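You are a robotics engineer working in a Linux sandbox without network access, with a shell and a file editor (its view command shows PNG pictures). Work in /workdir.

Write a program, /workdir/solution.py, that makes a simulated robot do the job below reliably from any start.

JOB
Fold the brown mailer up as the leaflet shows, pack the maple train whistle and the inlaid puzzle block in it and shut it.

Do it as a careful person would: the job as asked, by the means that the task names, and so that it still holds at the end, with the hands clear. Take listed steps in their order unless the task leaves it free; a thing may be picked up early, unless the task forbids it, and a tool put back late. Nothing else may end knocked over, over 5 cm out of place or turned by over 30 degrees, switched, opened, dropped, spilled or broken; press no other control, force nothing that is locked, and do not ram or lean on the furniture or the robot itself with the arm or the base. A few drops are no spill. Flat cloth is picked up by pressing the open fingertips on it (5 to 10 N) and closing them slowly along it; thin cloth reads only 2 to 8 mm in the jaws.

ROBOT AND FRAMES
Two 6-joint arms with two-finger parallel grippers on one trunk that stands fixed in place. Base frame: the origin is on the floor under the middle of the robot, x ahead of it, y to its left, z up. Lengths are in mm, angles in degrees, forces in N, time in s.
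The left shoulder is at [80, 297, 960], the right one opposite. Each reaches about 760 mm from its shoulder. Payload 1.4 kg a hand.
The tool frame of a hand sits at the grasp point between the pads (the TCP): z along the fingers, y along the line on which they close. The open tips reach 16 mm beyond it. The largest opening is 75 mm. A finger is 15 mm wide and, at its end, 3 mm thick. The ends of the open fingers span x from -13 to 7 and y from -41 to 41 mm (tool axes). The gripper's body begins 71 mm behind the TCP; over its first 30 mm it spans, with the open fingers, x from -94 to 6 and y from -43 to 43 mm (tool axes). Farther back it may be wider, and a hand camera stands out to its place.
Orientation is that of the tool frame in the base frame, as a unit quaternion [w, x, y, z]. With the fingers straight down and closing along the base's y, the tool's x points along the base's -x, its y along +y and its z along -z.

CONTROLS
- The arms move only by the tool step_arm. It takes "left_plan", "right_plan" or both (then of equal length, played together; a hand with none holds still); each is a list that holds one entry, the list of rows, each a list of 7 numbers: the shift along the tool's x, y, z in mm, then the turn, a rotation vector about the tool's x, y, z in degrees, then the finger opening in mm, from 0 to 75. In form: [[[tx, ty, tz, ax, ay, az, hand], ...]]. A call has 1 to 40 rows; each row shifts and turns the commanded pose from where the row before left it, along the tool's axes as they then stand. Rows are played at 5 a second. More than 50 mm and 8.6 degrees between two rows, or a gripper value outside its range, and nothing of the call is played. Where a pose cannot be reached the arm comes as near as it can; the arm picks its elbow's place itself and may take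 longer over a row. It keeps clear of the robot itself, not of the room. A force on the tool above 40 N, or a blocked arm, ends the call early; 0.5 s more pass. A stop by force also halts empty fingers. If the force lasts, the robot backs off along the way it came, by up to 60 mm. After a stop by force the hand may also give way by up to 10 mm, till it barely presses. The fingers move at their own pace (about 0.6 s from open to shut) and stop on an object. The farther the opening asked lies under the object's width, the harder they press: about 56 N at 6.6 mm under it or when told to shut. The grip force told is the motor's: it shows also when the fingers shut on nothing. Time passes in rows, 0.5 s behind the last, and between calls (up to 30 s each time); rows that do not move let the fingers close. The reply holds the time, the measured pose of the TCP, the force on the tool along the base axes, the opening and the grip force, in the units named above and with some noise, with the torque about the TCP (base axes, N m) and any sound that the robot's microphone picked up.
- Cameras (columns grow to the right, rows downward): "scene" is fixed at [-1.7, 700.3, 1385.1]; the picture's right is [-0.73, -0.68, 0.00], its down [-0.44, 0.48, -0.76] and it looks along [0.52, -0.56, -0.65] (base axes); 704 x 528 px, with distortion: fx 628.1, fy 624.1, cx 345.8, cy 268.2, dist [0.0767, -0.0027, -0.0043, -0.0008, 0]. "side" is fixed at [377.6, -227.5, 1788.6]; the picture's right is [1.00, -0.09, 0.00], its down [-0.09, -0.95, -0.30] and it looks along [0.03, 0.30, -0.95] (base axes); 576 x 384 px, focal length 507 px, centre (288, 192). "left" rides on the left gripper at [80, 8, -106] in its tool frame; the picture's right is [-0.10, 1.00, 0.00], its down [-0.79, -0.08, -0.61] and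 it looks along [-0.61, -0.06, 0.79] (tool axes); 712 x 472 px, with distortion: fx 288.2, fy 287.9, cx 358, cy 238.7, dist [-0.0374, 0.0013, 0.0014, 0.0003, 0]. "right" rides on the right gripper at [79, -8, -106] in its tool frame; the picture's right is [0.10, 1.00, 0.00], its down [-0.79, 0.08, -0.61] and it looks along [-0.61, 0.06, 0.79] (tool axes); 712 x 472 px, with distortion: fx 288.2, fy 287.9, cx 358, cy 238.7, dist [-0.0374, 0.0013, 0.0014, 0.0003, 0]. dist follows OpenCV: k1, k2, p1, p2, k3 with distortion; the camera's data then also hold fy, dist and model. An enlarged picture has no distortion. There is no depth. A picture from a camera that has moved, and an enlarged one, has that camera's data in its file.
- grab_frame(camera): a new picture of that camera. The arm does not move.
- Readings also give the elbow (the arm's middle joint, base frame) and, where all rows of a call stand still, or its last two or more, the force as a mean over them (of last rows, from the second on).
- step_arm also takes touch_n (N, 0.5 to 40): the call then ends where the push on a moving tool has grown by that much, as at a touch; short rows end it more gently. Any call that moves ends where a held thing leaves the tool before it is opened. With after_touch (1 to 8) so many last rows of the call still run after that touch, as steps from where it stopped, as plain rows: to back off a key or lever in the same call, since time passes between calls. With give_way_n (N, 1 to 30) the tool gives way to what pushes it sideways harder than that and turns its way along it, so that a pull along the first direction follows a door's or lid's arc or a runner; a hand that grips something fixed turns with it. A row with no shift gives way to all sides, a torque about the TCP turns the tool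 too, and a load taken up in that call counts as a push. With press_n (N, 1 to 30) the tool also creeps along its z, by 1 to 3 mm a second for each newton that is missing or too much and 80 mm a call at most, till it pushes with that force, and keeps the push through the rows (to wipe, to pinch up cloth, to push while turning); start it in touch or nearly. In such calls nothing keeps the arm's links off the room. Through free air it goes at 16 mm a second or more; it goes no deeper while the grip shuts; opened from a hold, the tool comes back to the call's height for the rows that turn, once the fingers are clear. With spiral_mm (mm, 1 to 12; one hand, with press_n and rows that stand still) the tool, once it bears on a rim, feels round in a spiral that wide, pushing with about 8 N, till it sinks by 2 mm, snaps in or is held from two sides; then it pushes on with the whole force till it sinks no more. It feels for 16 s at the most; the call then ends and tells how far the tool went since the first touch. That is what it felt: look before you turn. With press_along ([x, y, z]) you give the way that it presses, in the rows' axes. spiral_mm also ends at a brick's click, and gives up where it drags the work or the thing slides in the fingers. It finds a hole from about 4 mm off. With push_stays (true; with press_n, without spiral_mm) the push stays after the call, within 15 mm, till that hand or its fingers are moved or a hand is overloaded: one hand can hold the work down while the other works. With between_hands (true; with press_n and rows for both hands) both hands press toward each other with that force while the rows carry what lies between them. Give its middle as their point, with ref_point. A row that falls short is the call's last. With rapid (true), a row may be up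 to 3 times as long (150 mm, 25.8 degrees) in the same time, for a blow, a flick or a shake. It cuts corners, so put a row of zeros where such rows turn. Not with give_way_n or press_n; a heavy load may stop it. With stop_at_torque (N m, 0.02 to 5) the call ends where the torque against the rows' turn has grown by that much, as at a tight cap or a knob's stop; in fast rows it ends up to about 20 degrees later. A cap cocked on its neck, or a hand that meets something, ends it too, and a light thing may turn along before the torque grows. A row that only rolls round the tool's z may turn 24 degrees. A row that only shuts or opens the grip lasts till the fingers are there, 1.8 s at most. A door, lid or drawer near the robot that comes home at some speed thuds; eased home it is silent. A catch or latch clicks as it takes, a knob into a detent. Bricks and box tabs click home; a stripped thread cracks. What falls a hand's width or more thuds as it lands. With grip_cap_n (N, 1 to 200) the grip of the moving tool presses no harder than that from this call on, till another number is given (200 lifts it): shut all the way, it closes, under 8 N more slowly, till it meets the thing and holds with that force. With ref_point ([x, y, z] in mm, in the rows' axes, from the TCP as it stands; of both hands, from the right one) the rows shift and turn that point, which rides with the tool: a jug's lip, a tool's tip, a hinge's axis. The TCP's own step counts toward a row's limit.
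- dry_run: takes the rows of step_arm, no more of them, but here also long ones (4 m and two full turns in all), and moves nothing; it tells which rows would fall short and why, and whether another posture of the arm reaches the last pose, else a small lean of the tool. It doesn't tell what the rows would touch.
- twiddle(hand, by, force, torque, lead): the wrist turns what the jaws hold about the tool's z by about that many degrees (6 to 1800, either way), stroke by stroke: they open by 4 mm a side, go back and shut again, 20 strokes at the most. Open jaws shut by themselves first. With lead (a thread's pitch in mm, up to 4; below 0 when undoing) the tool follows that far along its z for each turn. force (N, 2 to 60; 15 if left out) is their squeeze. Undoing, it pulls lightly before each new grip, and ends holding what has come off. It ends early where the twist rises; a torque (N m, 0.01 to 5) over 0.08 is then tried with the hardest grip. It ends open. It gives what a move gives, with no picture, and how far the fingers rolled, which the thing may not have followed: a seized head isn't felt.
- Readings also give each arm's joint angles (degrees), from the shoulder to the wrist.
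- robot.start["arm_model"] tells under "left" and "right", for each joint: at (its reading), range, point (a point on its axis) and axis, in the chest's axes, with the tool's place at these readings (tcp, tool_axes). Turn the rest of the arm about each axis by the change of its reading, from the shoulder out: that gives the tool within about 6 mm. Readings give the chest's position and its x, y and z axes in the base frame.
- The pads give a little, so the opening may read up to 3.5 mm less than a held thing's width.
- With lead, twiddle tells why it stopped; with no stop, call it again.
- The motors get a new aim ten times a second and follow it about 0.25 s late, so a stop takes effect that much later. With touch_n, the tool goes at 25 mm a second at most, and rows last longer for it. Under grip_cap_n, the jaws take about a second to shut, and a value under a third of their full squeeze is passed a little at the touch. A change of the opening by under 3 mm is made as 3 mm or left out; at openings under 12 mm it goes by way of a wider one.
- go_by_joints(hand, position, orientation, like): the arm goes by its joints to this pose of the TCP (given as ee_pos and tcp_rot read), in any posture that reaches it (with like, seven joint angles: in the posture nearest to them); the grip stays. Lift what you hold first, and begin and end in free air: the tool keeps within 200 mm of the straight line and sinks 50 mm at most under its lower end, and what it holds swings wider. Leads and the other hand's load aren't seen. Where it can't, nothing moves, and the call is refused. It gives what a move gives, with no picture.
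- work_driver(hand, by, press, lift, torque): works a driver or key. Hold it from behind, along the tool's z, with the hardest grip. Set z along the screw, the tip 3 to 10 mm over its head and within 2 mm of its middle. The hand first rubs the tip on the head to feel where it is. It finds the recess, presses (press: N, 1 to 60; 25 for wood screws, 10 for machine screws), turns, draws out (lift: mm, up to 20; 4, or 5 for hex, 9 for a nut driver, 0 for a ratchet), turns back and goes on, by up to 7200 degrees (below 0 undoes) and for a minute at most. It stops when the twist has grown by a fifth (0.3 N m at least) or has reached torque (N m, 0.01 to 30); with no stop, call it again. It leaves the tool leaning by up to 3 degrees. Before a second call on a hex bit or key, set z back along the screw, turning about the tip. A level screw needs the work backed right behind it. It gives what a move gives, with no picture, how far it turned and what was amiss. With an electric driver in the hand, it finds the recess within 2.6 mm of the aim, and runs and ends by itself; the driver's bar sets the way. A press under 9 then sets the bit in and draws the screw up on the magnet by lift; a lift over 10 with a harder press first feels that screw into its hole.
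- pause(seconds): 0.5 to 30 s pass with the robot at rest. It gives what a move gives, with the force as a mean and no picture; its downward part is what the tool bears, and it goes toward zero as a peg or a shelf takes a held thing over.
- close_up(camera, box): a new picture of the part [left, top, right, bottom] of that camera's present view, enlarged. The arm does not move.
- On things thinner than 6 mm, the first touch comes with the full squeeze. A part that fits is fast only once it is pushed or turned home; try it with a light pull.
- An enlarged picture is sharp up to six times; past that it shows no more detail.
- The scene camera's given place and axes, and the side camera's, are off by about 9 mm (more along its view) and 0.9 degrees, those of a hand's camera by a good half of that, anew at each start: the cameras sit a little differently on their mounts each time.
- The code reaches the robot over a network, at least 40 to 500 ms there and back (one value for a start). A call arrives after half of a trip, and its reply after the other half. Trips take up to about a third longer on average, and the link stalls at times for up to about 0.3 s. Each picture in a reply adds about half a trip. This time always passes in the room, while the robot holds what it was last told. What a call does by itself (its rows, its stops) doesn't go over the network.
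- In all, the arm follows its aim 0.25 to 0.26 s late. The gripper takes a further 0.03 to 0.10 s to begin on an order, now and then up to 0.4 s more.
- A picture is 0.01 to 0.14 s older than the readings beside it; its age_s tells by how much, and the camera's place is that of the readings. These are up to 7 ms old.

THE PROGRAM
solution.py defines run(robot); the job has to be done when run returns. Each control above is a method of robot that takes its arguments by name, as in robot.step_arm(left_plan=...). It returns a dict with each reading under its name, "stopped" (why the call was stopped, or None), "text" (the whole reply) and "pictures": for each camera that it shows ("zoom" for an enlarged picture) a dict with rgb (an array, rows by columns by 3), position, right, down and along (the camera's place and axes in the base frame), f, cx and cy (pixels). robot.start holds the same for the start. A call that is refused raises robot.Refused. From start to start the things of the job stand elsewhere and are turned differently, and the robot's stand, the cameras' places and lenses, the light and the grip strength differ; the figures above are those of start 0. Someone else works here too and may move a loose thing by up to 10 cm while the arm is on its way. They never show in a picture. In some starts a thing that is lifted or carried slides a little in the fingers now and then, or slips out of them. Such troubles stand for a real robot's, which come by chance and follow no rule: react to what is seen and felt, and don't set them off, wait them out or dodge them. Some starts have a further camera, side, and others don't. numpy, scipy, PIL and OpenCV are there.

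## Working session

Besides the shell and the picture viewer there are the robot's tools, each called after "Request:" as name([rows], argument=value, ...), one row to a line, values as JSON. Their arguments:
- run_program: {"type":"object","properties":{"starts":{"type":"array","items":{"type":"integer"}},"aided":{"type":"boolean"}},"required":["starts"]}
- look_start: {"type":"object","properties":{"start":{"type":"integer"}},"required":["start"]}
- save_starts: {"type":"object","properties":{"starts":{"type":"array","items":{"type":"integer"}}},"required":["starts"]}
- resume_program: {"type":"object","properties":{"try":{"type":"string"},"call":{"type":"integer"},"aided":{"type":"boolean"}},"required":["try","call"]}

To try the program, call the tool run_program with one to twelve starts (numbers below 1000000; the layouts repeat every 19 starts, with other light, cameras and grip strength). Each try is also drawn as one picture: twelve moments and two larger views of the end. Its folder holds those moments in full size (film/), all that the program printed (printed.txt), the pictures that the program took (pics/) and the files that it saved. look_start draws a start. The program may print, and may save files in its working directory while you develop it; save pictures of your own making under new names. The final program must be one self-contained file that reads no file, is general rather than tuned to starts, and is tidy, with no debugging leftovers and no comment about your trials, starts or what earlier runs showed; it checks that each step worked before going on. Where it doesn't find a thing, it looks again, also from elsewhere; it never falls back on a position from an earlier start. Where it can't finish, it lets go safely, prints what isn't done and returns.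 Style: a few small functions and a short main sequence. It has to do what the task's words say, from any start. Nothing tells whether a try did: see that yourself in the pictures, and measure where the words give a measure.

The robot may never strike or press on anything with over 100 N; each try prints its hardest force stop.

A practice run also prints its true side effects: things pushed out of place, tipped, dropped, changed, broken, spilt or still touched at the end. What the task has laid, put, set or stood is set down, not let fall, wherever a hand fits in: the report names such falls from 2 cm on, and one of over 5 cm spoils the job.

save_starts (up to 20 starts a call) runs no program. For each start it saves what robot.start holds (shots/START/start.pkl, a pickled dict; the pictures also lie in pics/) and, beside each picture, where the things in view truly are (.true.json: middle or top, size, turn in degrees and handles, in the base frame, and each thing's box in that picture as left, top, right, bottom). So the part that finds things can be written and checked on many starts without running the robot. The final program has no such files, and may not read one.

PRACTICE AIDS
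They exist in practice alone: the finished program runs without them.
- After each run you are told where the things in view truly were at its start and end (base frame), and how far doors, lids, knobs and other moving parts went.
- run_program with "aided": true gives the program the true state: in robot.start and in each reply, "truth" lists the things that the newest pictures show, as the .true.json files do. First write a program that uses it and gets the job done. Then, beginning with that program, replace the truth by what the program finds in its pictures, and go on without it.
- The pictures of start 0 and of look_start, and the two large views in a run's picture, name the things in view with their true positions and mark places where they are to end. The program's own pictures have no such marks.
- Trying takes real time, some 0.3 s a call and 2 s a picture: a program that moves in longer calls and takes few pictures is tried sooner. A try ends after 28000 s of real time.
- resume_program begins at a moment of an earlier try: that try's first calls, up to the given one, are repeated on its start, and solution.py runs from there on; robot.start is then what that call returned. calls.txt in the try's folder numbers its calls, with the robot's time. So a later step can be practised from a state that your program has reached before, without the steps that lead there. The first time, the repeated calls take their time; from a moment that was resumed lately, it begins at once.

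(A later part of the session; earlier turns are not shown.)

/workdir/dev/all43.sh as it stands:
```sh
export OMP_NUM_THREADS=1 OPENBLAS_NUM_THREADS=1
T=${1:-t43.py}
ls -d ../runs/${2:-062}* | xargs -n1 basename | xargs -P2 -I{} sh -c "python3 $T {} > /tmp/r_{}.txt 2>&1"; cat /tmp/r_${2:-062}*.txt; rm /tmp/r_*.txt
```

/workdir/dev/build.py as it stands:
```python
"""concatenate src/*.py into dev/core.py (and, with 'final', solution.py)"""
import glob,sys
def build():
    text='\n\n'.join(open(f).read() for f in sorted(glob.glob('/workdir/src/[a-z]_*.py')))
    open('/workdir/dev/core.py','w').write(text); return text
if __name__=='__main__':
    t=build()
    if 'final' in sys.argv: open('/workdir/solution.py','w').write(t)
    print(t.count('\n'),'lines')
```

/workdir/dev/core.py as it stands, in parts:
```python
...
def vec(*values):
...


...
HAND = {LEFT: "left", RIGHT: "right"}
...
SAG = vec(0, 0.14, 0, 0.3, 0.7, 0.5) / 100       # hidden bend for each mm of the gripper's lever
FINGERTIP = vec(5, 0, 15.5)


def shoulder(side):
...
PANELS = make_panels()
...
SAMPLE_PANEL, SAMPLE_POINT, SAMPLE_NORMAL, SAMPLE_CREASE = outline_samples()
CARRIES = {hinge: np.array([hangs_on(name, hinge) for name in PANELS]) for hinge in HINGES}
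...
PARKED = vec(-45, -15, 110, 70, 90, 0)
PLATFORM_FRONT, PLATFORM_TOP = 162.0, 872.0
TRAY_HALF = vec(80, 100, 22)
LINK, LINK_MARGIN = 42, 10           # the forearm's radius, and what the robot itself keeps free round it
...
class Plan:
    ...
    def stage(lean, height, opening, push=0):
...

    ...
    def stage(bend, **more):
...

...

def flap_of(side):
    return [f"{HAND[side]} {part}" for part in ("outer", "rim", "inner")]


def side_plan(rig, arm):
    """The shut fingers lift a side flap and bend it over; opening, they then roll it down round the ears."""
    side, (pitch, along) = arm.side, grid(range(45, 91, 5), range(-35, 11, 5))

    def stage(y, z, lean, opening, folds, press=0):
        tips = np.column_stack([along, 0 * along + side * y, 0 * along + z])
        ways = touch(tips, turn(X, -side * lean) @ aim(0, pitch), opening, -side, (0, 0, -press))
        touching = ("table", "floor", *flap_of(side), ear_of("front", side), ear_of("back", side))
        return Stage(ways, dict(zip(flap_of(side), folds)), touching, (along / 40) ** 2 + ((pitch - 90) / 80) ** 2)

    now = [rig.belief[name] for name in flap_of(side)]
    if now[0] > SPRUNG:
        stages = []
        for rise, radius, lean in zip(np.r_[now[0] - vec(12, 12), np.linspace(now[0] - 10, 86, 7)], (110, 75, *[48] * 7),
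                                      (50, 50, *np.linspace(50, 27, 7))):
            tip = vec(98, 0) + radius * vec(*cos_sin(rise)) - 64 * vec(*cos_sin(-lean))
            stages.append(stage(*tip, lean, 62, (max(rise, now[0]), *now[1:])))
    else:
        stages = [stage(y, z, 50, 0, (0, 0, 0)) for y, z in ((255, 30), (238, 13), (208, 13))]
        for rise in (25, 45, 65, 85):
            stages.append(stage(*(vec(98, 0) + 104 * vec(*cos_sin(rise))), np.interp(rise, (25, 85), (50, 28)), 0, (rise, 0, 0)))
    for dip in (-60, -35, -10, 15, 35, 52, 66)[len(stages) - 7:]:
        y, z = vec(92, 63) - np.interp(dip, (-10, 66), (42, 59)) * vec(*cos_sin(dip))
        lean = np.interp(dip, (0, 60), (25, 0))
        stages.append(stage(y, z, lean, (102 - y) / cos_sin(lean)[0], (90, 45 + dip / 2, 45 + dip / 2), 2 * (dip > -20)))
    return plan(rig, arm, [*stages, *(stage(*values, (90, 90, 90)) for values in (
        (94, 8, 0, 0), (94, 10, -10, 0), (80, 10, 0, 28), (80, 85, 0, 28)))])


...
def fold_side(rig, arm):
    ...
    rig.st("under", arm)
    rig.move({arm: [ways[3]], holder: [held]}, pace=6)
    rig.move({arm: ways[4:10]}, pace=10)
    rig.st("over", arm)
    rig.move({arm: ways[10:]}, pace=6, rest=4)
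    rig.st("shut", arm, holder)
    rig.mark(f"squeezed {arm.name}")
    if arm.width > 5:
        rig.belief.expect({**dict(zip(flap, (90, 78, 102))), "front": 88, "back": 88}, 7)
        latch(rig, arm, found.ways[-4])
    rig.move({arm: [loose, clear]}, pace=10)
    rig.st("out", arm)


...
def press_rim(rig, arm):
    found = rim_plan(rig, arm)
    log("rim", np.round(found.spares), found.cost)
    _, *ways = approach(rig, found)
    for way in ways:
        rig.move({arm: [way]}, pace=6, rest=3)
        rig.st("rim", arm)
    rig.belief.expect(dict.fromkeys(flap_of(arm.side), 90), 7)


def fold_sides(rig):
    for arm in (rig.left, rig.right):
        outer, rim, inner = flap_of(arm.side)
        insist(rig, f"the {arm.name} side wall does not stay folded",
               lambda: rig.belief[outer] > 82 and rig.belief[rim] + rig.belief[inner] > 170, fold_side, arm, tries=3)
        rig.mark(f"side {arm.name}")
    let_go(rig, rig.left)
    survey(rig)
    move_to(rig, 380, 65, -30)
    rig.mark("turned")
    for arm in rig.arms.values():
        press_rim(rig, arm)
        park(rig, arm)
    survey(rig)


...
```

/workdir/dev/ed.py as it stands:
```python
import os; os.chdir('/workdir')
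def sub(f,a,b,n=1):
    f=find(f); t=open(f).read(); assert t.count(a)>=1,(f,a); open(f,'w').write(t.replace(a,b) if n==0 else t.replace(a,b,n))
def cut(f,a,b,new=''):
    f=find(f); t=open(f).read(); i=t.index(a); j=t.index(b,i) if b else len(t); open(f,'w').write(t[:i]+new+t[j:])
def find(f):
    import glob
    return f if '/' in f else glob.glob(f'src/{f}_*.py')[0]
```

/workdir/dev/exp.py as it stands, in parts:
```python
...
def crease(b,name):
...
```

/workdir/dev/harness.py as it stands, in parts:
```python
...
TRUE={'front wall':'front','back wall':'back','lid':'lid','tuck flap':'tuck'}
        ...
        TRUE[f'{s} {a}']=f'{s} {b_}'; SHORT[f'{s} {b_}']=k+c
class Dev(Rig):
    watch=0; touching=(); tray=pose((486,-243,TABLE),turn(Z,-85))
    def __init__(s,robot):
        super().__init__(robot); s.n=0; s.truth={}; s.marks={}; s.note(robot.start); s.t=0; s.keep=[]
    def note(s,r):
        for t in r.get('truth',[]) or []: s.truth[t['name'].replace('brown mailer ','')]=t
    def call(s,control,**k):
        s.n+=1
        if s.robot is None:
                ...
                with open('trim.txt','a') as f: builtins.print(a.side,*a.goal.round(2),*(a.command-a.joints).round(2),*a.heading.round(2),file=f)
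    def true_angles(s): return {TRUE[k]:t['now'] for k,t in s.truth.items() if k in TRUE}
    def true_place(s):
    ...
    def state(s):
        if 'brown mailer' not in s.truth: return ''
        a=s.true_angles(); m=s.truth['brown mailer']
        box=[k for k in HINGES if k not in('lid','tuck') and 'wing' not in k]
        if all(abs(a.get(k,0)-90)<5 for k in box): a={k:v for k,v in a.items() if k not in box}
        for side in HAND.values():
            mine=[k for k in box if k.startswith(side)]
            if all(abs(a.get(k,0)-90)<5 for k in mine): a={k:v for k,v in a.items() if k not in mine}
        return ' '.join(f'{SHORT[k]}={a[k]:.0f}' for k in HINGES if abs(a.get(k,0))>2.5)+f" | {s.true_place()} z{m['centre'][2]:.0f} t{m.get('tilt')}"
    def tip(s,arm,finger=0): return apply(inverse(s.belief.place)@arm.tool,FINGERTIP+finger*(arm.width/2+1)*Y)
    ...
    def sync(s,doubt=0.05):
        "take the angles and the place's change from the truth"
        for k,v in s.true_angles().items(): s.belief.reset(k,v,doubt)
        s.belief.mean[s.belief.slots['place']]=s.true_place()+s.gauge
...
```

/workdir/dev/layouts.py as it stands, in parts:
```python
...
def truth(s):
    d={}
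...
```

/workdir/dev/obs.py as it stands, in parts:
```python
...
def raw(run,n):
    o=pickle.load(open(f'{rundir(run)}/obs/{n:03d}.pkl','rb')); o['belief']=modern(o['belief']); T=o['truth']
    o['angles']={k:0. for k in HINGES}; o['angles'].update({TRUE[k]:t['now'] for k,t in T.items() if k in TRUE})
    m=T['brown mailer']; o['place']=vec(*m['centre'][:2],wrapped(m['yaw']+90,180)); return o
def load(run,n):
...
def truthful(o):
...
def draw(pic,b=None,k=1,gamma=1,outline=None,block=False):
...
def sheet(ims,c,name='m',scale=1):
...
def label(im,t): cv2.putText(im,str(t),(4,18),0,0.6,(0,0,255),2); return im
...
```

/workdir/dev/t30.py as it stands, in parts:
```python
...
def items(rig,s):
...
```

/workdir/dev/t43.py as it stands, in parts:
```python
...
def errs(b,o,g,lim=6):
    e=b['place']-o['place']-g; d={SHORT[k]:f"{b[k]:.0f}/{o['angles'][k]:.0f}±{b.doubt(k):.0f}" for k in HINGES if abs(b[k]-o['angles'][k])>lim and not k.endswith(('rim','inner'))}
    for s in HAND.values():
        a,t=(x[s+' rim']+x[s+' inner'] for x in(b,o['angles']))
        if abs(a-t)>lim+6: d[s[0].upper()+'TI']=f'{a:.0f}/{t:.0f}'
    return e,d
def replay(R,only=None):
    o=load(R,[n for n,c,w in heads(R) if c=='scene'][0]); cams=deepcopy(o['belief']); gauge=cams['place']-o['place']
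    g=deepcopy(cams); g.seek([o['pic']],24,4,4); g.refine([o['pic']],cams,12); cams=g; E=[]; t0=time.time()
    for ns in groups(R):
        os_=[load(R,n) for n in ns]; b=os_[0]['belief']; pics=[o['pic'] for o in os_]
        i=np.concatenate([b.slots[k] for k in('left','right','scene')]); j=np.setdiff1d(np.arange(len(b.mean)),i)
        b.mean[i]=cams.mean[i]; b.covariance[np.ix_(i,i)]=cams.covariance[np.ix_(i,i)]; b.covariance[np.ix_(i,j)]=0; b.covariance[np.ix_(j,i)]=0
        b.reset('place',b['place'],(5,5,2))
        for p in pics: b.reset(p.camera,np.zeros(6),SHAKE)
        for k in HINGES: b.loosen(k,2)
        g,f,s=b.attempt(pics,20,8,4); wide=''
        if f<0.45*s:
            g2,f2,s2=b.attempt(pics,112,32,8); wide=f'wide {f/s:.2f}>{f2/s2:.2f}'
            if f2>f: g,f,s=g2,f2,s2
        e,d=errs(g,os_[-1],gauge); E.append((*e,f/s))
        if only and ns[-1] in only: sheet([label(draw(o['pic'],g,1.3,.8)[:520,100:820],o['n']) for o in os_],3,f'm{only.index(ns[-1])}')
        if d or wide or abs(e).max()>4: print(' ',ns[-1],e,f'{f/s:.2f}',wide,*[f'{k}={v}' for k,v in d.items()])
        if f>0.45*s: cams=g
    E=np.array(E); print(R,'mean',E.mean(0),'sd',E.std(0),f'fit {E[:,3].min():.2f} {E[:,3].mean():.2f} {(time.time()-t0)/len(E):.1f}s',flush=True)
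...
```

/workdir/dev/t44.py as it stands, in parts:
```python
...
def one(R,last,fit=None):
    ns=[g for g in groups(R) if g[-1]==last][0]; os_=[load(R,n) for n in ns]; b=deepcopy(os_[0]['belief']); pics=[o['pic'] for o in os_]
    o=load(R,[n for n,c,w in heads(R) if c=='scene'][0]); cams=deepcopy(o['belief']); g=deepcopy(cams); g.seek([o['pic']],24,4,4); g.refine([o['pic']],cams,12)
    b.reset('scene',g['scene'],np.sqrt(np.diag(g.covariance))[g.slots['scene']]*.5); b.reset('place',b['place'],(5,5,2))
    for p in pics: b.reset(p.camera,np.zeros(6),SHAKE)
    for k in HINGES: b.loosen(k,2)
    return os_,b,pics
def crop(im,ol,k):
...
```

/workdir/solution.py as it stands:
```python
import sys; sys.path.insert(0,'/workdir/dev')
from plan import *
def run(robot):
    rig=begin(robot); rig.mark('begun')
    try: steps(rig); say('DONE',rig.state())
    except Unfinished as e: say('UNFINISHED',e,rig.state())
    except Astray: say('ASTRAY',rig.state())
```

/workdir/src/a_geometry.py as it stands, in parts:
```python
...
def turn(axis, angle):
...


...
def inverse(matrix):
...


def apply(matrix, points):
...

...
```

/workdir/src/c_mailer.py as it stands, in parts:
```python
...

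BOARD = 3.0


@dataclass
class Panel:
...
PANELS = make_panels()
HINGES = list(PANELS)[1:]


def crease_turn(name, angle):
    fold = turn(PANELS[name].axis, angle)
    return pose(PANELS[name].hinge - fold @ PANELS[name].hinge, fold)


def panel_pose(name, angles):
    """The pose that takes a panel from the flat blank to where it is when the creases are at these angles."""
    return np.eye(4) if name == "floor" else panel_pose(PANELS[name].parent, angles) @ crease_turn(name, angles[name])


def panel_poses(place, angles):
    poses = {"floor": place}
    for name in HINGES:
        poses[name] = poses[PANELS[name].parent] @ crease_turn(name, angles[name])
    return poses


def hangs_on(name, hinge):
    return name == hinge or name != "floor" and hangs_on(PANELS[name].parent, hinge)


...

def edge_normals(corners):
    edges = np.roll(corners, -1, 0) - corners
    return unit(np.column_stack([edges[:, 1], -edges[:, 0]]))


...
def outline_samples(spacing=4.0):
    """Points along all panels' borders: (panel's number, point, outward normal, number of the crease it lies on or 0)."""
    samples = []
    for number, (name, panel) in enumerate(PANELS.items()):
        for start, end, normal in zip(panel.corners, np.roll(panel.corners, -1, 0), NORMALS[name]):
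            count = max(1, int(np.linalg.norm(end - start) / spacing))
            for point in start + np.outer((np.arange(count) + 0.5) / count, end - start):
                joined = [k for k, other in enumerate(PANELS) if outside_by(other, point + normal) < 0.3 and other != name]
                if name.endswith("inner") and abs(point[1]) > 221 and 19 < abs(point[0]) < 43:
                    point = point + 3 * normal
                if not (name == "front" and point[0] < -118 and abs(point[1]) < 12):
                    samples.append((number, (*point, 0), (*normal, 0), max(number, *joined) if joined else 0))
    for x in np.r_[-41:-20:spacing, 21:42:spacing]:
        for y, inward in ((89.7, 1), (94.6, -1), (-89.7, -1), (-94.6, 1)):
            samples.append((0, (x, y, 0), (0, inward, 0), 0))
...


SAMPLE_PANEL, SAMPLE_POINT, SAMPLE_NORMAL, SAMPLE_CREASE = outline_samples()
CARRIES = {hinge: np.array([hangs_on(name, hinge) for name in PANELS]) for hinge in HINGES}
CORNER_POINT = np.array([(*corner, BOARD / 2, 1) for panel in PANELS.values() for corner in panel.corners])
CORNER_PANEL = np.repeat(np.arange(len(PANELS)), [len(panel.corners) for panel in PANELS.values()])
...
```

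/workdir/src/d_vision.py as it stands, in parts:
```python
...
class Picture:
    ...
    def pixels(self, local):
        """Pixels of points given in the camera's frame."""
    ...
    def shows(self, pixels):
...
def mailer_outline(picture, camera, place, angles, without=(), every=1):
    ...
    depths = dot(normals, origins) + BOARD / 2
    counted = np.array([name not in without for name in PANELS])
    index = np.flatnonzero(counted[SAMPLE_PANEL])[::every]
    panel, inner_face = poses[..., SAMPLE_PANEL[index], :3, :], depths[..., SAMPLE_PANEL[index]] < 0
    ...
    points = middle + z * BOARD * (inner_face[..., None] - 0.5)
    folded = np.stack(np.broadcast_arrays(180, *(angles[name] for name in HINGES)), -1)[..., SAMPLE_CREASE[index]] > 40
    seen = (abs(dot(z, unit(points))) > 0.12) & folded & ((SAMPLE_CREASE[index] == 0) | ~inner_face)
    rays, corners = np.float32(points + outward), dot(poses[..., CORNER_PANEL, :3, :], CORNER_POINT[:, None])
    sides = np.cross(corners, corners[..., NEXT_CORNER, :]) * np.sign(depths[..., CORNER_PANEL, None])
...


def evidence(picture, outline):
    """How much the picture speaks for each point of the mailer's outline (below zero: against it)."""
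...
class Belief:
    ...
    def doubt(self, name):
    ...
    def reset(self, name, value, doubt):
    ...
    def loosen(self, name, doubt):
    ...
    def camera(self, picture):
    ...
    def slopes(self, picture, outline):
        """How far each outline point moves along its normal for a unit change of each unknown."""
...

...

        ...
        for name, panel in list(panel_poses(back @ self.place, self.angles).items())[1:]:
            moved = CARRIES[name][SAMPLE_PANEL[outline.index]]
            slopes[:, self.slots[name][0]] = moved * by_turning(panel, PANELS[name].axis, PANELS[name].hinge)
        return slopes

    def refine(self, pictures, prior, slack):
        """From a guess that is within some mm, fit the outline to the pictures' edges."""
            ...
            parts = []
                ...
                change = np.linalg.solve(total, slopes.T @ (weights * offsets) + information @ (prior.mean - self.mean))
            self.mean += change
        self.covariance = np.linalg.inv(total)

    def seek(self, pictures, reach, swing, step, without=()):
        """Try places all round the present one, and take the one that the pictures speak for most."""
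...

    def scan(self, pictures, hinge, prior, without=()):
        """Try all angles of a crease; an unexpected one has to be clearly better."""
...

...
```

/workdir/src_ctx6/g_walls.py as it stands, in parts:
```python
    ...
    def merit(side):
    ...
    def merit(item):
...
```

View /workdir/my/m.png

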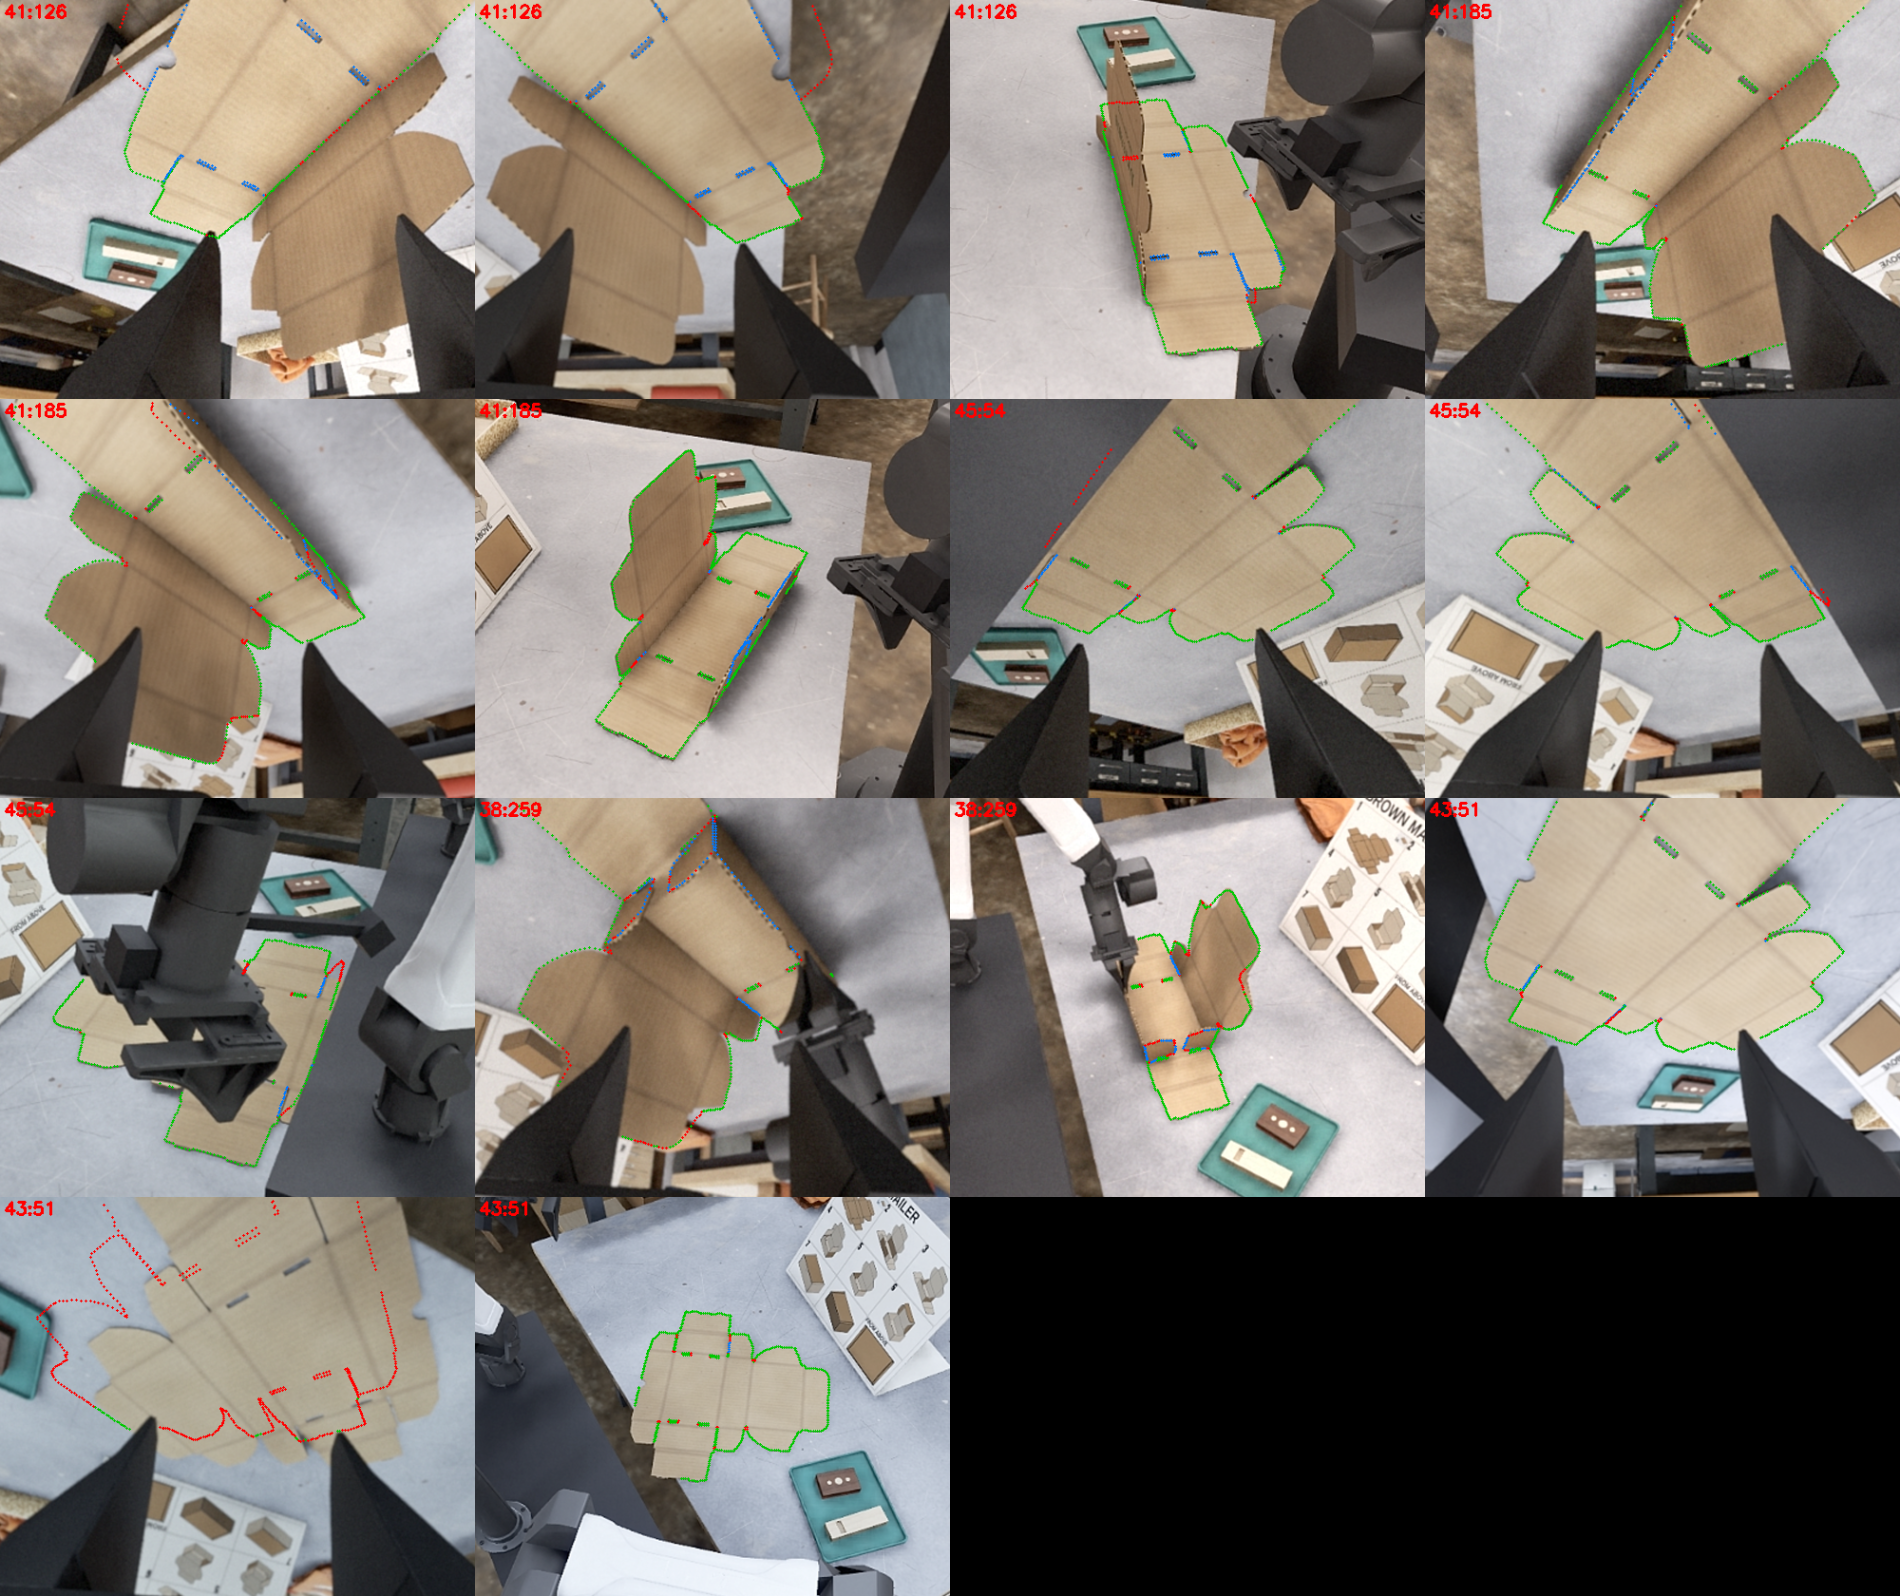

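```bash
cd /workdir/dev; cat > /tmp/e.py <<'E'
from ed import *
sub('c','''HINGES = list(PANELS)[1:]
''','''FOLDED_BY = {name: name.replace("rim", "inner") for name in list(PANELS)[1:]}     # both creases of a rim bend alike
HINGES = list(dict.fromkeys(FOLDED_BY.values()))
''')
sub('c','''def crease_turn(name, angle):
    fold = turn(PANELS[name].axis, angle)''','''def crease_turn(name, angles):
    fold = turn(PANELS[name].axis, angles[FOLDED_BY[name]])''')
sub('c','crease_turn(name, angles[name])','crease_turn(name, angles)',0)
sub('c','''    for name in HINGES:
        poses[name] =''','''    for name in FOLDED_BY:
        poses[name] =''')
cut('c','def hangs_on','def edge_normals','''@cache
def carried_by(crease):
    """For each panel, whether it turns with the one that is joined on at this crease."""
    return sum((carried_by(name) for name in PANELS if PANELS[name].parent == crease), np.isin(list(PANELS), crease))


def hanging_on(hinges):
    return np.any([carried_by(name) & (hinge in hinges) for name, hinge in FOLDED_BY.items()], 0)


''')
sub('c','''CARRIES = {hinge: np.array([hangs_on(name, hinge) for name in PANELS]) for hinge in HINGES}
''','')
sub('d','''    counted = np.array([name not in without for name in PANELS])
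''','''    counted = ~hanging_on(without)
''')
sub('d','(angles[name] for name in HINGES)','map(angles.get, FOLDED_BY.values())')
sub('d','''    rays, corners =''','''    edge, spots = vec(PLATFORM_FRONT + 4, 0, PLATFORM_TOP) - camera[:3, 3], points @ camera[:3, :3].T
    seen &= (edge[0] * spots[..., 2] > edge[2] * spots[..., 0]) | (spots[..., 2] > edge[2])
    rays, corners =''')
sub('d','''            moved = CARRIES[name][SAMPLE_PANEL[outline.index]]
            slopes[:, self.slots[name][0]] = moved''','''            moved = carried_by(name)[SAMPLE_PANEL[outline.index]]
            slopes[:, self.slots[FOLDED_BY[name]][0]] += moved''')
sub('f','PLATFORM_FRONT, PLATFORM_TOP = 162.0, 872.0\n','')
sub('b','FINGERTIP = vec(5, 0, 15.5)\n','FINGERTIP = vec(5, 0, 15.5)\nPLATFORM_FRONT, PLATFORM_TOP = 162.0, 872.0     # the plate that the arms stand on\n')
cut('d','    def scan(',None,'''    def merit(self, pictures, angles=(), without=()):
        """The evidence for the whole outline, in which each patch of a picture counts only once."""
        total = 0
        for picture in pictures:
            outline = self.outline(picture, angles, without=without, every=2)
            patches = np.atleast_2d(np.clip(outline.pixels // 10, 0, 79).astype(int) @ (1, 80))
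            patches += 6400 * np.arange(len(patches))[:, None]
            crowd = np.bincount(patches.ravel(), outline.weights.ravel())[patches]
            total += (evidence(picture, outline) / np.maximum(crowd, 1)).sum(-1)
        return total

    def scan(self, pictures, hinge, prior, span, without=()):
        """Try the angles of a crease; an unexpected one has to be clearly better."""
        angles = self[hinge] + np.arange(-span, span + 1, 2.0)
        least, most = next(limits for part, limits in CREASE_RANGE.items() if hinge.endswith(part))
        angles = np.unique(np.clip(angles, least, most))
        surprise = 1.5 * np.log1p(((angles - prior[hinge]) / max(prior.doubt(hinge), 3)) ** 2)
        self[hinge] = angles[(self.merit(pictures, {hinge: angles}, without) - surprise).argmax()]

    def support(self, pictures, panels=np.ones(len(PANELS), bool)):
        """The evidence for some panels' outline, and how much of that outline is in view."""
        outlines = [self.outline(picture) for picture in pictures]
        return sum(np.array([evidence(picture, outline), outline.weights * picture.shows(outline.pixels)])
                   for picture, outline in zip(pictures, outlines)) @ panels[SAMPLE_PANEL]

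    def attempt(self, pictures, reach, swing, step):
        """A new estimate: the place first, then the creases from the floor outward, then all together."""
        guess = deepcopy(self)
        loose = [hinge for hinge in HINGES if self.doubt(hinge) > 1]
        doubtful = [hinge for hinge in loose if self.doubt(hinge) > 6]
        guess.seek(pictures, reach, swing, step, doubtful)
        for again in (False, True):
            prior = deepcopy(self)
            for count, hinge in enumerate(loose, 1):
                later = [other for other in loose[count:] if other in doubtful and not again]
                guess.scan(pictures, hinge, self, 180 if hinge in doubtful else 16, later)
            for name in ("place", *loose):
                prior.loosen(name, np.maximum(abs(guess[name] - self[name]) - 2 * self.doubt(name), 0))
            guess.refine(pictures, prior, 8)
            found, seen = guess.support(pictures, np.transpose([hanging_on([hinge]) for hinge in HINGES]))
            doubtful = loose = [hinge for hinge, poor in zip(HINGES, found < 0.3 * seen - 2) if hinge in doubtful or poor and hinge in loose]
        return guess, *guess.support(pictures)
''')
sub('c','BOARD = 3.0\n','''BOARD = 3.0
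CREASE_RANGE = {"front": (-2, 125), "back": (-2, 125), "lid": (-60, 95), "tuck": (-30, 130), "outer": (-2, 100),
                "inner": (-2, 95), "ear": (-30, 135), "wing": (-30, 176)}
''')
sub('h','''def flap_of(side):
    return [f"{HAND[side]} {part}" for part in ("outer", "rim", "inner")]''','''def flap_of(side):
    return [f"{HAND[side]} {part}" for part in ("outer", "inner", "rim")]''')
sub('h','now = [rig.belief[name] for name in flap_of(side)]','now = [rig.belief[name] for name in flap_of(side)[:2]]')
sub('h','(0, 0, 0)) for y, z in','(0, 0)) for y, z in')
sub('h','0, (rise, 0, 0))','0, (rise, 0))')
sub('h','(90, 45 + dip / 2, 45 + dip / 2)','(90, 45 + dip / 2)')
sub('h','stage(*values, (90, 90, 90))','stage(*values, (90, 90))')
sub('h','dict(zip(flap, (90, 78, 102)))','dict(zip(flap, (90, 90)))')
sub('h','dict.fromkeys(flap_of(arm.side), 90)','dict.fromkeys(flap_of(arm.side)[:2], 90)')
sub('h','''        outer, rim, inner = flap_of(arm.side)''','''        outer, inner, _ = flap_of(arm.side)''')
sub('h','rig.belief[rim] + rig.belief[inner] > 170','rig.belief[inner] > 84')
sub('dev/harness.py',"    def true_angles(s): return {TRUE[k]:t['now'] for k,t in s.truth.items() if k in TRUE}","    def true_angles(s): return {TRUE[k]:t['now'] for k,t in s.truth.items() if k in TRUE}")
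sub('dev/harness.py',"for k,v in s.true_angles().items(): s.belief.reset(k,v,doubt)","for k,v in tied(s.true_angles()).items(): s.belief.reset(k,v,doubt)")
sub('dev/harness.py',"class Dev(Rig):","""def tied(a):
    a={k:a.get(k,0.) for k in FOLDED_BY}
    for s in HAND.values(): a[s+' inner']=(a[s+' inner']+a.pop(s+' rim'))/2
    return a
class Dev(Rig):""")
sub('dev/harness.py',"for k in HINGES if k not in('lid','tuck')","for k in FOLDED_BY if k not in('lid','tuck')")
sub('dev/harness.py',"for k in HINGES if abs(a.get(k,0))>2.5","for k in FOLDED_BY if abs(a.get(k,0))>2.5")
sub('dev/obs.py',"o['angles']={k:0. for k in HINGES}; o['angles'].update({TRUE[k]:t['now'] for k,t in T.items() if k in TRUE})","o['angles']=tied({TRUE[k]:t['now'] for k,t in T.items() if k in TRUE})")
cut('dev/t43.py',"    for s in HAND.values():\n        a,t","    return e,d")
sub('dev/t43.py'," and not k.endswith(('rim','inner'))","")
sub('dev/t43.py',"        for k in HINGES: b.loosen(k,2)\n","        slacken(b,os_[-1])\n")
sub('dev/t44.py',"    for k in HINGES: b.loosen(k,2)\n","    slacken(b,os_[-1])\n")
sub('dev/t43.py',"def replay(","""def slacken(b,o):
    closed=all(b[k]>80 and b.doubt(k)<1 for k in('left inner','right inner'))
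    for k in HINGES:
        if not closed or k in('lid','tuck') or 'wing' in k: b.loosen(k,2)
    if b['lid']>80: b.loosen('lid',15); b.loosen('tuck',15)
def replay(""")
E
python3 - < /tmp/e.py; python3 build.py; time sh all43.sh
```

```text
1716 lines
  247 [ 1.1 -1.   0.3] 0.72  Rf=89/96±3
  351 [ 1.2 -1.3  0.1] 0.58  LI=98/90±2
  364 [ 0.5 -0.9 -0.4] 0.56  LI=100/90±8
  370 [ 0.5  0.1 -0.3] 0.60  LI=101/90±6
  390 [-0.8  0.2  0.5] 0.60  LI=101/90±8 Rf=96/90±2
  400 [ 1.9 -0.1  0.6] 0.46  LI=101/90±0 RI=102/90±0
  421 [ 1.  -2.2 -0.8] 0.38 wide 0.38>0.38 LI=101/90±0 RI=102/90±0
  439 [ 0.8 -1.9  0.1] 0.41 wide 0.41>0.41 LI=101/90±0 RI=102/90±0
062_start38 mean [ 1.1 -1.1  0.1  0.7] sd [0.6 0.7 0.4 0.1] fit 0.38 0.67 0.9s
  87 [-0.2 -0.5  0.2] 0.74  Lb=25/43±3
  185 [-0.5 -1.1 -0.2] 0.79  Rf=7/-1±5
  225 [-0.7 -0.8 -0.4] 0.78  Rf=91/98±3
  328 [-0.3 -1.  -0.4] 0.60  LI=100/90±2
  342 [ 0.6 -1.2 -0.3] 0.50  LI=100/90±2
  348 [-0.8 -0.9 -0. ] 0.48  LI=100/90±2
  370 [-1.  -0.4 -0.3] 0.45 wide 0.45>0.45 RI=97/90±1 Rf=98/90±2
  380 [-0.3  0.3 -0.3] 0.46  LI=100/90±0 RI=102/90±0
  401 [-0.7 -2.4 -0.5] 0.47  LI=100/90±0 RI=102/90±0
062_start41 mean [-0.4 -1.1 -0.3  0.7] sd [0.5 0.7 0.3 0.1] fit 0.45 0.70 0.9s
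  51 [-0.1 -0.8  0.4] 0.28 wide 0.28>0.28
  71 [1.1 0.3 0.4] 0.36 wide 0.36>0.36
  93 [-0.2  0.1  0.4] 0.27 wide -0.56>0.27
  110 [ 0.7 -0.4 -0.2] 0.31 wide 0.31>0.31
  130 [ 1.7 -0.2  0.5] 0.35 wide 0.35>0.35
  150 [ 0.6 -2.   0.4] 0.31 wide -0.45>0.31
  168 [-0.2 -3.1  0.2] 0.34 wide 0.34>0.34
  184 [-0.  -1.8  0.4] 0.37 wide 0.37>0.37
  206 [-0.8 -1.4 -0.2] 0.35 wide 0.35>0.35 Lf=11/-9±5 Rf=9/-1±7
  226 [-0.4 -2.1 -0.1] 0.27 wide 0.27>0.27
  245 [ 1.4 -1.1  0.3] 0.30 wide 0.30>0.30
  259 [-0.3  0.7  0.2] 0.11 wide 0.11>0.11 B=122/70±2
  273 [-1.  -0.8  0.4] -0.01 wide -0.01>-0.01 B=122/70±2
  287 [-0.4  1.1  0.3] -0.04 wide -0.04>-0.04 Rf=86/68±15
  302 [0.5 0.5 0.3] -0.03 wide -0.03>-0.03
  317 [ 0.2 -0.1  0.2] -0.04 wide -0.04>-0.04
062_start43 mean [ 0.2 -0.7  0.2  0.2] sd [0.7 1.1 0.2 0.2] fit -0.04 0.22 3.3s
  194 [-0.4  0.5  0.1] 0.73  Rf=8/-0±2
  264 [ 0.   0.2 -0.1] 0.66  F=87/78±1
  344 [-0.6  0.1  0.2] 0.45 wide 0.45>0.45 LI=99/90±2
  354 [-0.5  0.3  0.2] 0.59  LI=98/90±1
  368 [-0.   1.3 -0.4] 0.59  LI=99/90±2
  374 [-1.1  2.6  0.1] 0.59  LI=98/90±2
  397 [-1.2  1.4  0. ] 0.34 wide 0.34>0.34 LI=98/90±2 RI=100/90±3
  407 [ 0.5  1.6 -0.2] 0.46  LI=98/90±0 RI=102/90±0
  428 [ 1.  -0.2 -0.2] 0.44 wide 0.44>0.44 LI=98/90±0 RI=102/90±0
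062_start44 mean [ 0.1  0.5 -0.2  0.7] sd [0.6 0.8 0.2 0.1] fit 0.34 0.66 1.0s
  236 [ 1.  -0.   0.3] 0.76  Rf=9/-1±4
  282 [0.1 0.  0. ] 0.76  Rf=90/97±3
  297 [ 0.5 -0.4 -0.2] 0.34 wide 0.34>0.34 B=81/67±1
  415 [1.2 0.1 0.4] 0.54  LI=102/90±2
  427 [ 0.6 -0.   0.1] 0.57  LI=100/90±2
  454 [-1.5  0.   0.6] 0.34 wide 0.33>0.34 LI=101/90±8 RI=100/90±2
  464 [1.  0.5 0.5] 0.46  LI=102/90±0 RI=102/90±0
  485 [ 1.4 -1.8  0.5] 0.40 wide 0.40>0.40 LI=102/90±0 RI=102/90±0
  505 [ 0.5 -1.6  0. ] 0.40 wide 0.40>0.40 LI=102/90±0 RI=102/90±0
  772 [-0.5 -0.3  0.9] 0.38 wide 0.38>0.38 lid=84/50±1 tuck=88/56±1
062_start45 mean [ 0.7 -0.2  0.2  0.7] sd [0.7 0.5 0.3 0.2] fit 0.34 0.67 1.0s
  224 [ 0.  -0.6 -0.2] 0.71  Lf=7/-3±5 Rf=7/-1±5
  282 [ 1.1 -0.   0.3] 0.41 wide 0.41>0.41 B=79/69±1
  334 [-0.4  0.2  0.1] 0.12 wide 0.12>0.12 B=70/87±1 Lb=86/36±2
  392 [ 0.4 -0.2 -0.2] 0.34 wide 0.34>-0.04 LO=92/52±2 LI=69/57±1
  413 [ 0.3 -2.4 -0.9] 0.48  LO=88/52±4 LI=12/51±4
  436 [-0.3  1.3  0.7] 0.55  lid=-1/-7±2
062_start46 mean [ 0.1 -0.1 -0.   0.7] sd [0.6 0.8 0.4 0.2] fit 0.12 0.70 1.2s
  256 [ 1.5 -0.  -0.3] 0.70  Rb=85/45±4
  378 [ 0.4 -0.   0.1] 0.59  LI=100/90±2
  384 [ 1.2 -0.2 -0.2] 0.58  LI=100/90±2
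  405 [-1.1  0.4 -0.6] 0.51  LI=100/90±2
  415 [ 0.9 -0.2 -0.7] 0.42 wide 0.42>0.42 LI=100/90±0 RI=104/90±0
  434 [-0.2 -1.  -0.8] 0.35 wide 0.35>0.35 LI=100/90±0 RI=104/90±0
  453 [-0.4 -1.7  0.1] 0.42 wide 0.42>0.42 LI=100/90±0 RI=104/90±0
062_start48 mean [ 0.5 -0.6 -0.4  0.7] sd [0.8 0.5 0.4 0.1] fit 0.35 0.67 1.0s
  370 [ 0.5 -0.  -0.3] 0.60  LI=100/90±2 Lf=97/90±2
  380 [ 0.6  0.4 -0.4] 0.62  LI=98/90±2
  392 [ 0.4  0.5 -0.4] 0.60  LI=102/90±2
  398 [ 0.7  1.4 -0.5] 0.64  LI=102/90±2
  420 [-0.4  1.4 -0.4] 0.75  LI=52/90±11
  430 [ 0.5  0.6 -0.4] 0.49  LI=102/90±0 RI=103/90±0
  451 [ 0.5 -1.1 -0.6] 0.45  LI=102/90±0 RI=103/90±0
062_start50 mean [ 0.5 -0.1 -0.3  0.7] sd [0.5 0.6 0.3 0.1] fit 0.45 0.72 0.9s
  112 [-4.7 -5.1  0.7] 0.51 wide -0.73>0.51 F=46/0±1 B=-1/33±1
  239 [ 3.5 -0.8 -0.1] 0.82  Rf=6/-1±3
  324 [ 5.3  1.1 -0.9] 0.65  B=76/70±1 lid=-7/-0±1
  409 [ 1.9 -0.1  0.3] 0.63  LI=98/90±2 Lf=96/90±2
  419 [ 1.6 -0.   0. ] 0.61  LI=101/90±2
  430 [1.4 0.2 0.7] 0.54  LI=101/90±2
  436 [ 1.4  0.1 -0.4] 0.48  LI=101/90±2
  455 [1.1 0.2 0.4] 0.44 wide 0.44>0.44 LI=101/90±8
  465 [ 2.2 -0.2  0.5] 0.47  LI=101/90±0 RI=102/90±0
  483 [ 2.1 -2.2 -0.3] 0.46  LI=101/90±0 RI=102/90±0
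  656 [ 1.5 -0.7 -0.4] 0.45 wide 0.45>0.45
  676 [ 1.1 -1.7 -0.4] 0.42 wide 0.42>0.42
062_start51 mean [ 2.  -0.7  0.1  0.7] sd [1.4 1.1 0.4 0.1] fit 0.42 0.69 1.0s
  91 [ 0.6  1.1 -0.6] 0.79  Lb=26/45±4
  186 [ 0.8 -0.1  0.2] 0.75  Lf=26/2±4
  272 [-0.7  1.4  0.5] 0.64  Rf=92/99±3
  397 [0.7 0.6 0.1] 0.46  LI=102/90±3
  407 [ 0.7  0.4 -0.3] 0.53  LI=101/90±2
  421 [ 0.1 -0.   0.5] 0.51  LI=101/90±2
  427 [-0.8  0.5 -0.2] 0.53  LI=101/90±2
  447 [-1.3  0.8  0.3] 0.55  LI=99/90±2 Rf=98/90±2
  457 [0.6 0.6 0.3] 0.47  LI=101/90±0 RI=103/90±0
  478 [ 0.9 -1.   0.3] 0.44 wide 0.44>0.44 LI=101/90±0 RI=103/90±0
  516 [ 0.9 -1.   0.3] 0.62  RI=67/90±1
062_start53 mean [0.4 0.4 0.  0.7] sd [0.6 0.8 0.3 0.1] fit 0.44 0.66 0.9s
  249 [ 0.9 -1.1 -0.4] 0.82  Rf=11/-1±4
  443 [ 1.4 -0.3 -0.8] 0.63  LI=100/90±1
  454 [0.6 0.1 0.3] 0.68  LI=100/90±2
  460 [-0.  -0.2 -0.6] 0.59  LI=100/90±8
  482 [-0.9 -0.1  0.4] 0.57  LI=100/90±2
  492 [ 0.7  0.1 -0.1] 0.46  LI=100/90±0 RI=103/90±0
  509 [ 0.9 -2.1 -0.1] 0.44 wide 0.44>0.44 LI=100/90±0 RI=103/90±0
  669 [-0.3 -0.5 -0.1] 0.44 wide 0.44>0.44
  685 [-0.1 -0.9 -0.7] 0.40 wide 0.40>0.40
  705 [-0.5 -0.5 -0. ] 0.40 wide 0.40>0.40
062_start55 mean [ 0.7 -0.9 -0.2  0.7] sd [0.7 0.8 0.3 0.1] fit 0.40 0.70 0.9s
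  282 [ 0.1 -0.  -0.6] 0.35 wide 0.35>0.35 B=81/72±1
  375 [ 0.5  0.4 -0.8] 0.59  LI=97/90±2
  385 [0.7 0.6 0.1] 0.61  LI=101/90±2
  391 [ 0.1  1.3 -0.4] 0.46  LI=101/90±2
  411 [-2.   1.   0.7] 0.48  LI=101/90±2 Rf=96/90±2
  421 [0.4 0.3 0. ] 0.40 wide 0.40>0.40 LI=101/90±0 RI=102/90±0
  440 [ 1.1 -1.3 -0.7] 0.49  LI=101/90±0 RI=102/90±0
062_start56 mean [ 0.6 -0.2 -0.4  0.7] sd [0.7 0.7 0.3 0.1] fit 0.35 0.69 0.9s
real	3m39.116s
user	7m7.073s
sys	0m2.676s
```

```bash
cd /workdir/dev; cat > t45.py <<'E'
from obs import *
ims=[]
for a in sys.argv[1:]:
    R,n,x,y,z=a.split(':'); o=load('062_start'+R,int(n)); b=truthful(o); p=o['pic']; b.reset('place',o['place'],3); b.refine([p],deepcopy(b),6); k=5
    c=p.pixels(apply(inverse(b.camera(p))@b.place,vec(float(x),float(y),float(z))))
    c=np.clip(c,(70,45),p.size-(70,45))*k; c=c.astype(int)
    for bb in (None,b): ims.append(label(draw(p,bb,k,.8)[c[1]-220:c[1]+220,c[0]-320:c[0]+320].copy(),a))
sheet([ims[i] for i in list(range(0,len(ims),2))+list(range(1,len(ims),2))],len(ims)//2,'m')
E
python3 t45.py 38:395:0:95:40 38:395:0:-95:40 38:441:0:95:60
```

```text
(no output)
```

View /workdir/my/m.png

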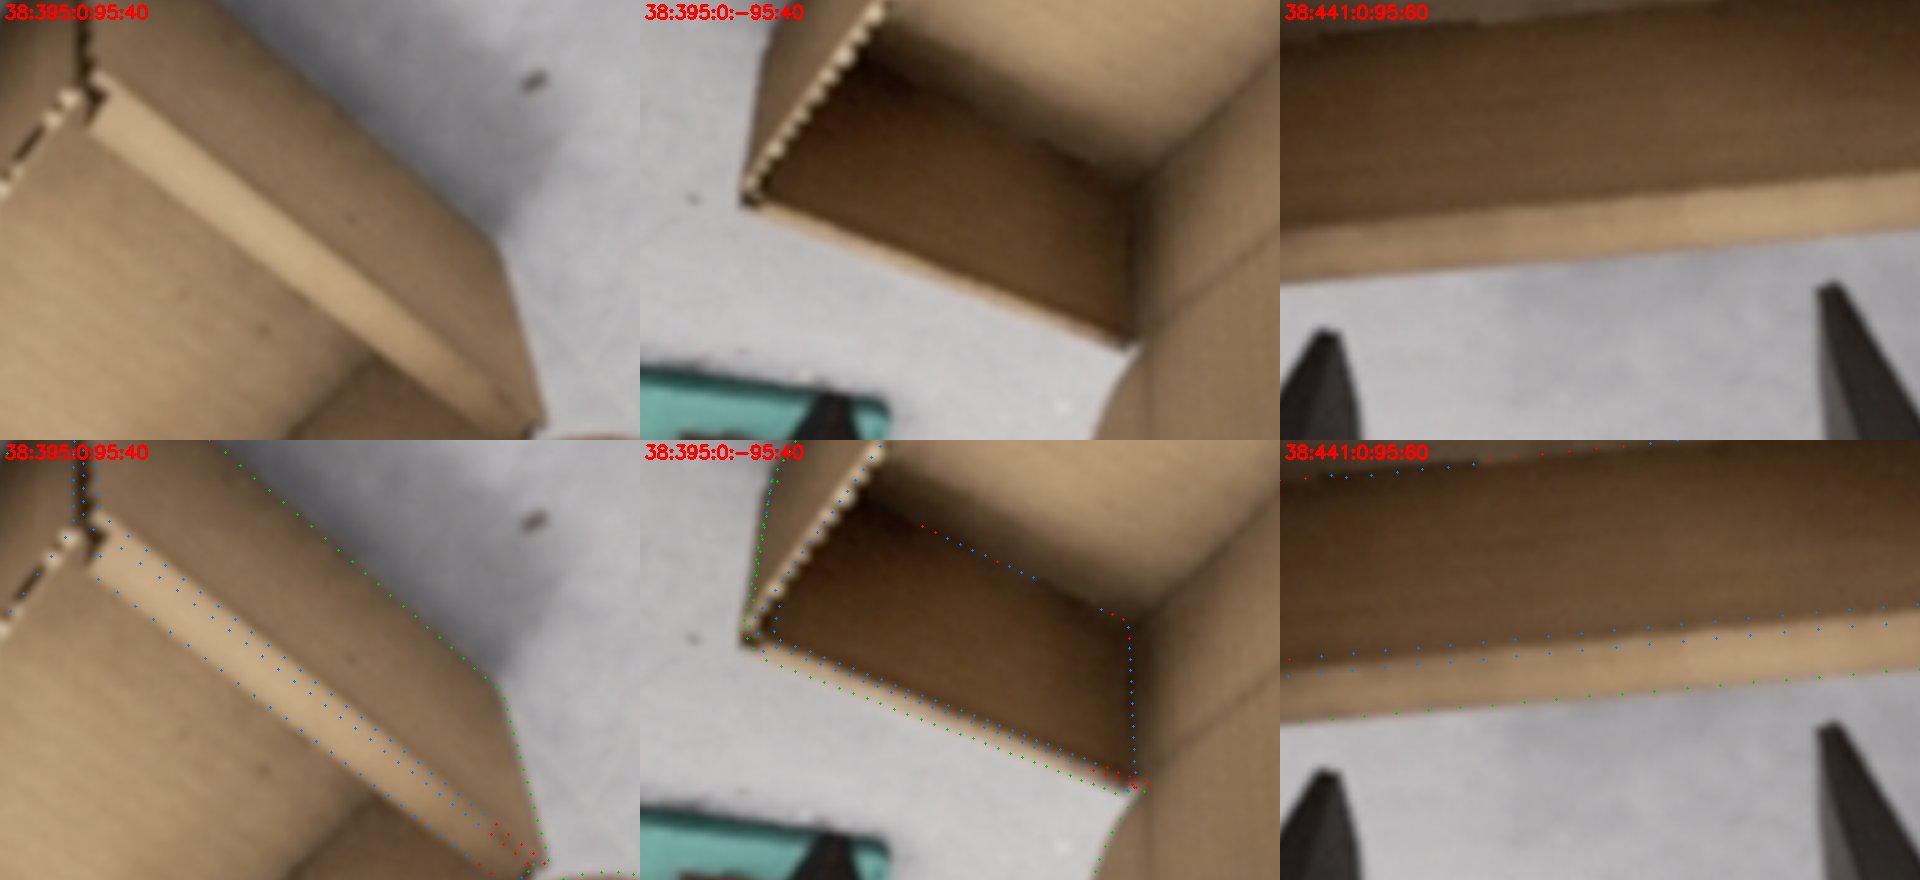

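```bash
cd /workdir/dev; cat > /tmp/e.py <<'E'
from ed import *
sub('c','''                if name.endswith("inner") and abs(point[1]) > 221 and 19 < abs(point[0]) < 43:
                    point = point + 3 * normal
''','''                tab = name.endswith("inner") and abs(point[1]) > 221 and 19 < abs(point[0]) < 43
                point = point + (3 * tab + 1.1 * bool(joined)) * normal
''')
sub('c','''CREASE_RANGE = {"front": (-2, 125), "back": (-2, 125), "lid": (-60, 95), "tuck": (-30, 130), "outer": (-2, 100),
                "inner": (-2, 95), "ear": (-30, 135), "wing": (-30, 176)}
''','''CREASE_RANGE = {"front": (-1, 125), "back": (-1, 125), "lid": (-60, 92), "tuck": (-30, 130), "outer": (-1, 95),
                "inner": (-2, 90), "ear": (-30, 135), "wing": (-30, 176)}
''')
sub('d','''        angles = self[hinge] + np.arange(-span, span + 1, 2.0)
        least, most = next(limits for part, limits in CREASE_RANGE.items() if hinge.endswith(part))
        angles = np.unique(np.clip(angles, least, most))
''','''        angles = np.unique(np.clip(self[hinge] + np.arange(-span, span + 1, 2.0), *CREASE_RANGE[hinge.split()[-1]]))
''')
sub('d','''            self.mean += change
''','''            self.mean += change
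            for hinge in HINGES:
                self[hinge] = np.clip(self[hinge], *CREASE_RANGE[hinge.split()[-1]])
''')
E
python3 - < /tmp/e.py; python3 build.py; python3 t44.py 45:297 46:334 48:256 41:87 53:186 46:392 51:112
```

```text
1716 lines
45:297 {'Rb': 86} (array([ 1.2, -0.8, -0.2]), {'B': '81/67±1'})
46:334 {'Lb': 86} (array([-0.4,  0.2,  0.2]), {'B': '70/87±1', 'Lb': '86/36±2'})
48:256 {'Rb': 86} (array([ 1.9,  0.1, -0. ]), {'Rb': '87/45±4'})
41:87 {'B': 38, 'Lb': 10, 'Rb': 10} (array([ 0. , -0.5,  0.2]), {'Lb': '25/43±3'})
53:186 {'Lf': 24} (array([ 0.4, -0.1,  0.3]), {'Lf': '26/2±4'})
46:392 {'F': 88, 'B': 88, 'LO': 90, 'LI': 102} (array([ 1.2, -0.5, -0.1]), {'LO': '91/52±2', 'LI': '70/57±1'})
51:112 {'B': 46, 'Lb': 10, 'Rb': 10} (array([-48.3,  53.1, -25.8]), {'B': '44/33±2', 'LO': '13/1±3', 'Lb': '10/29±15', 'Rb': '17/0±5'})
```

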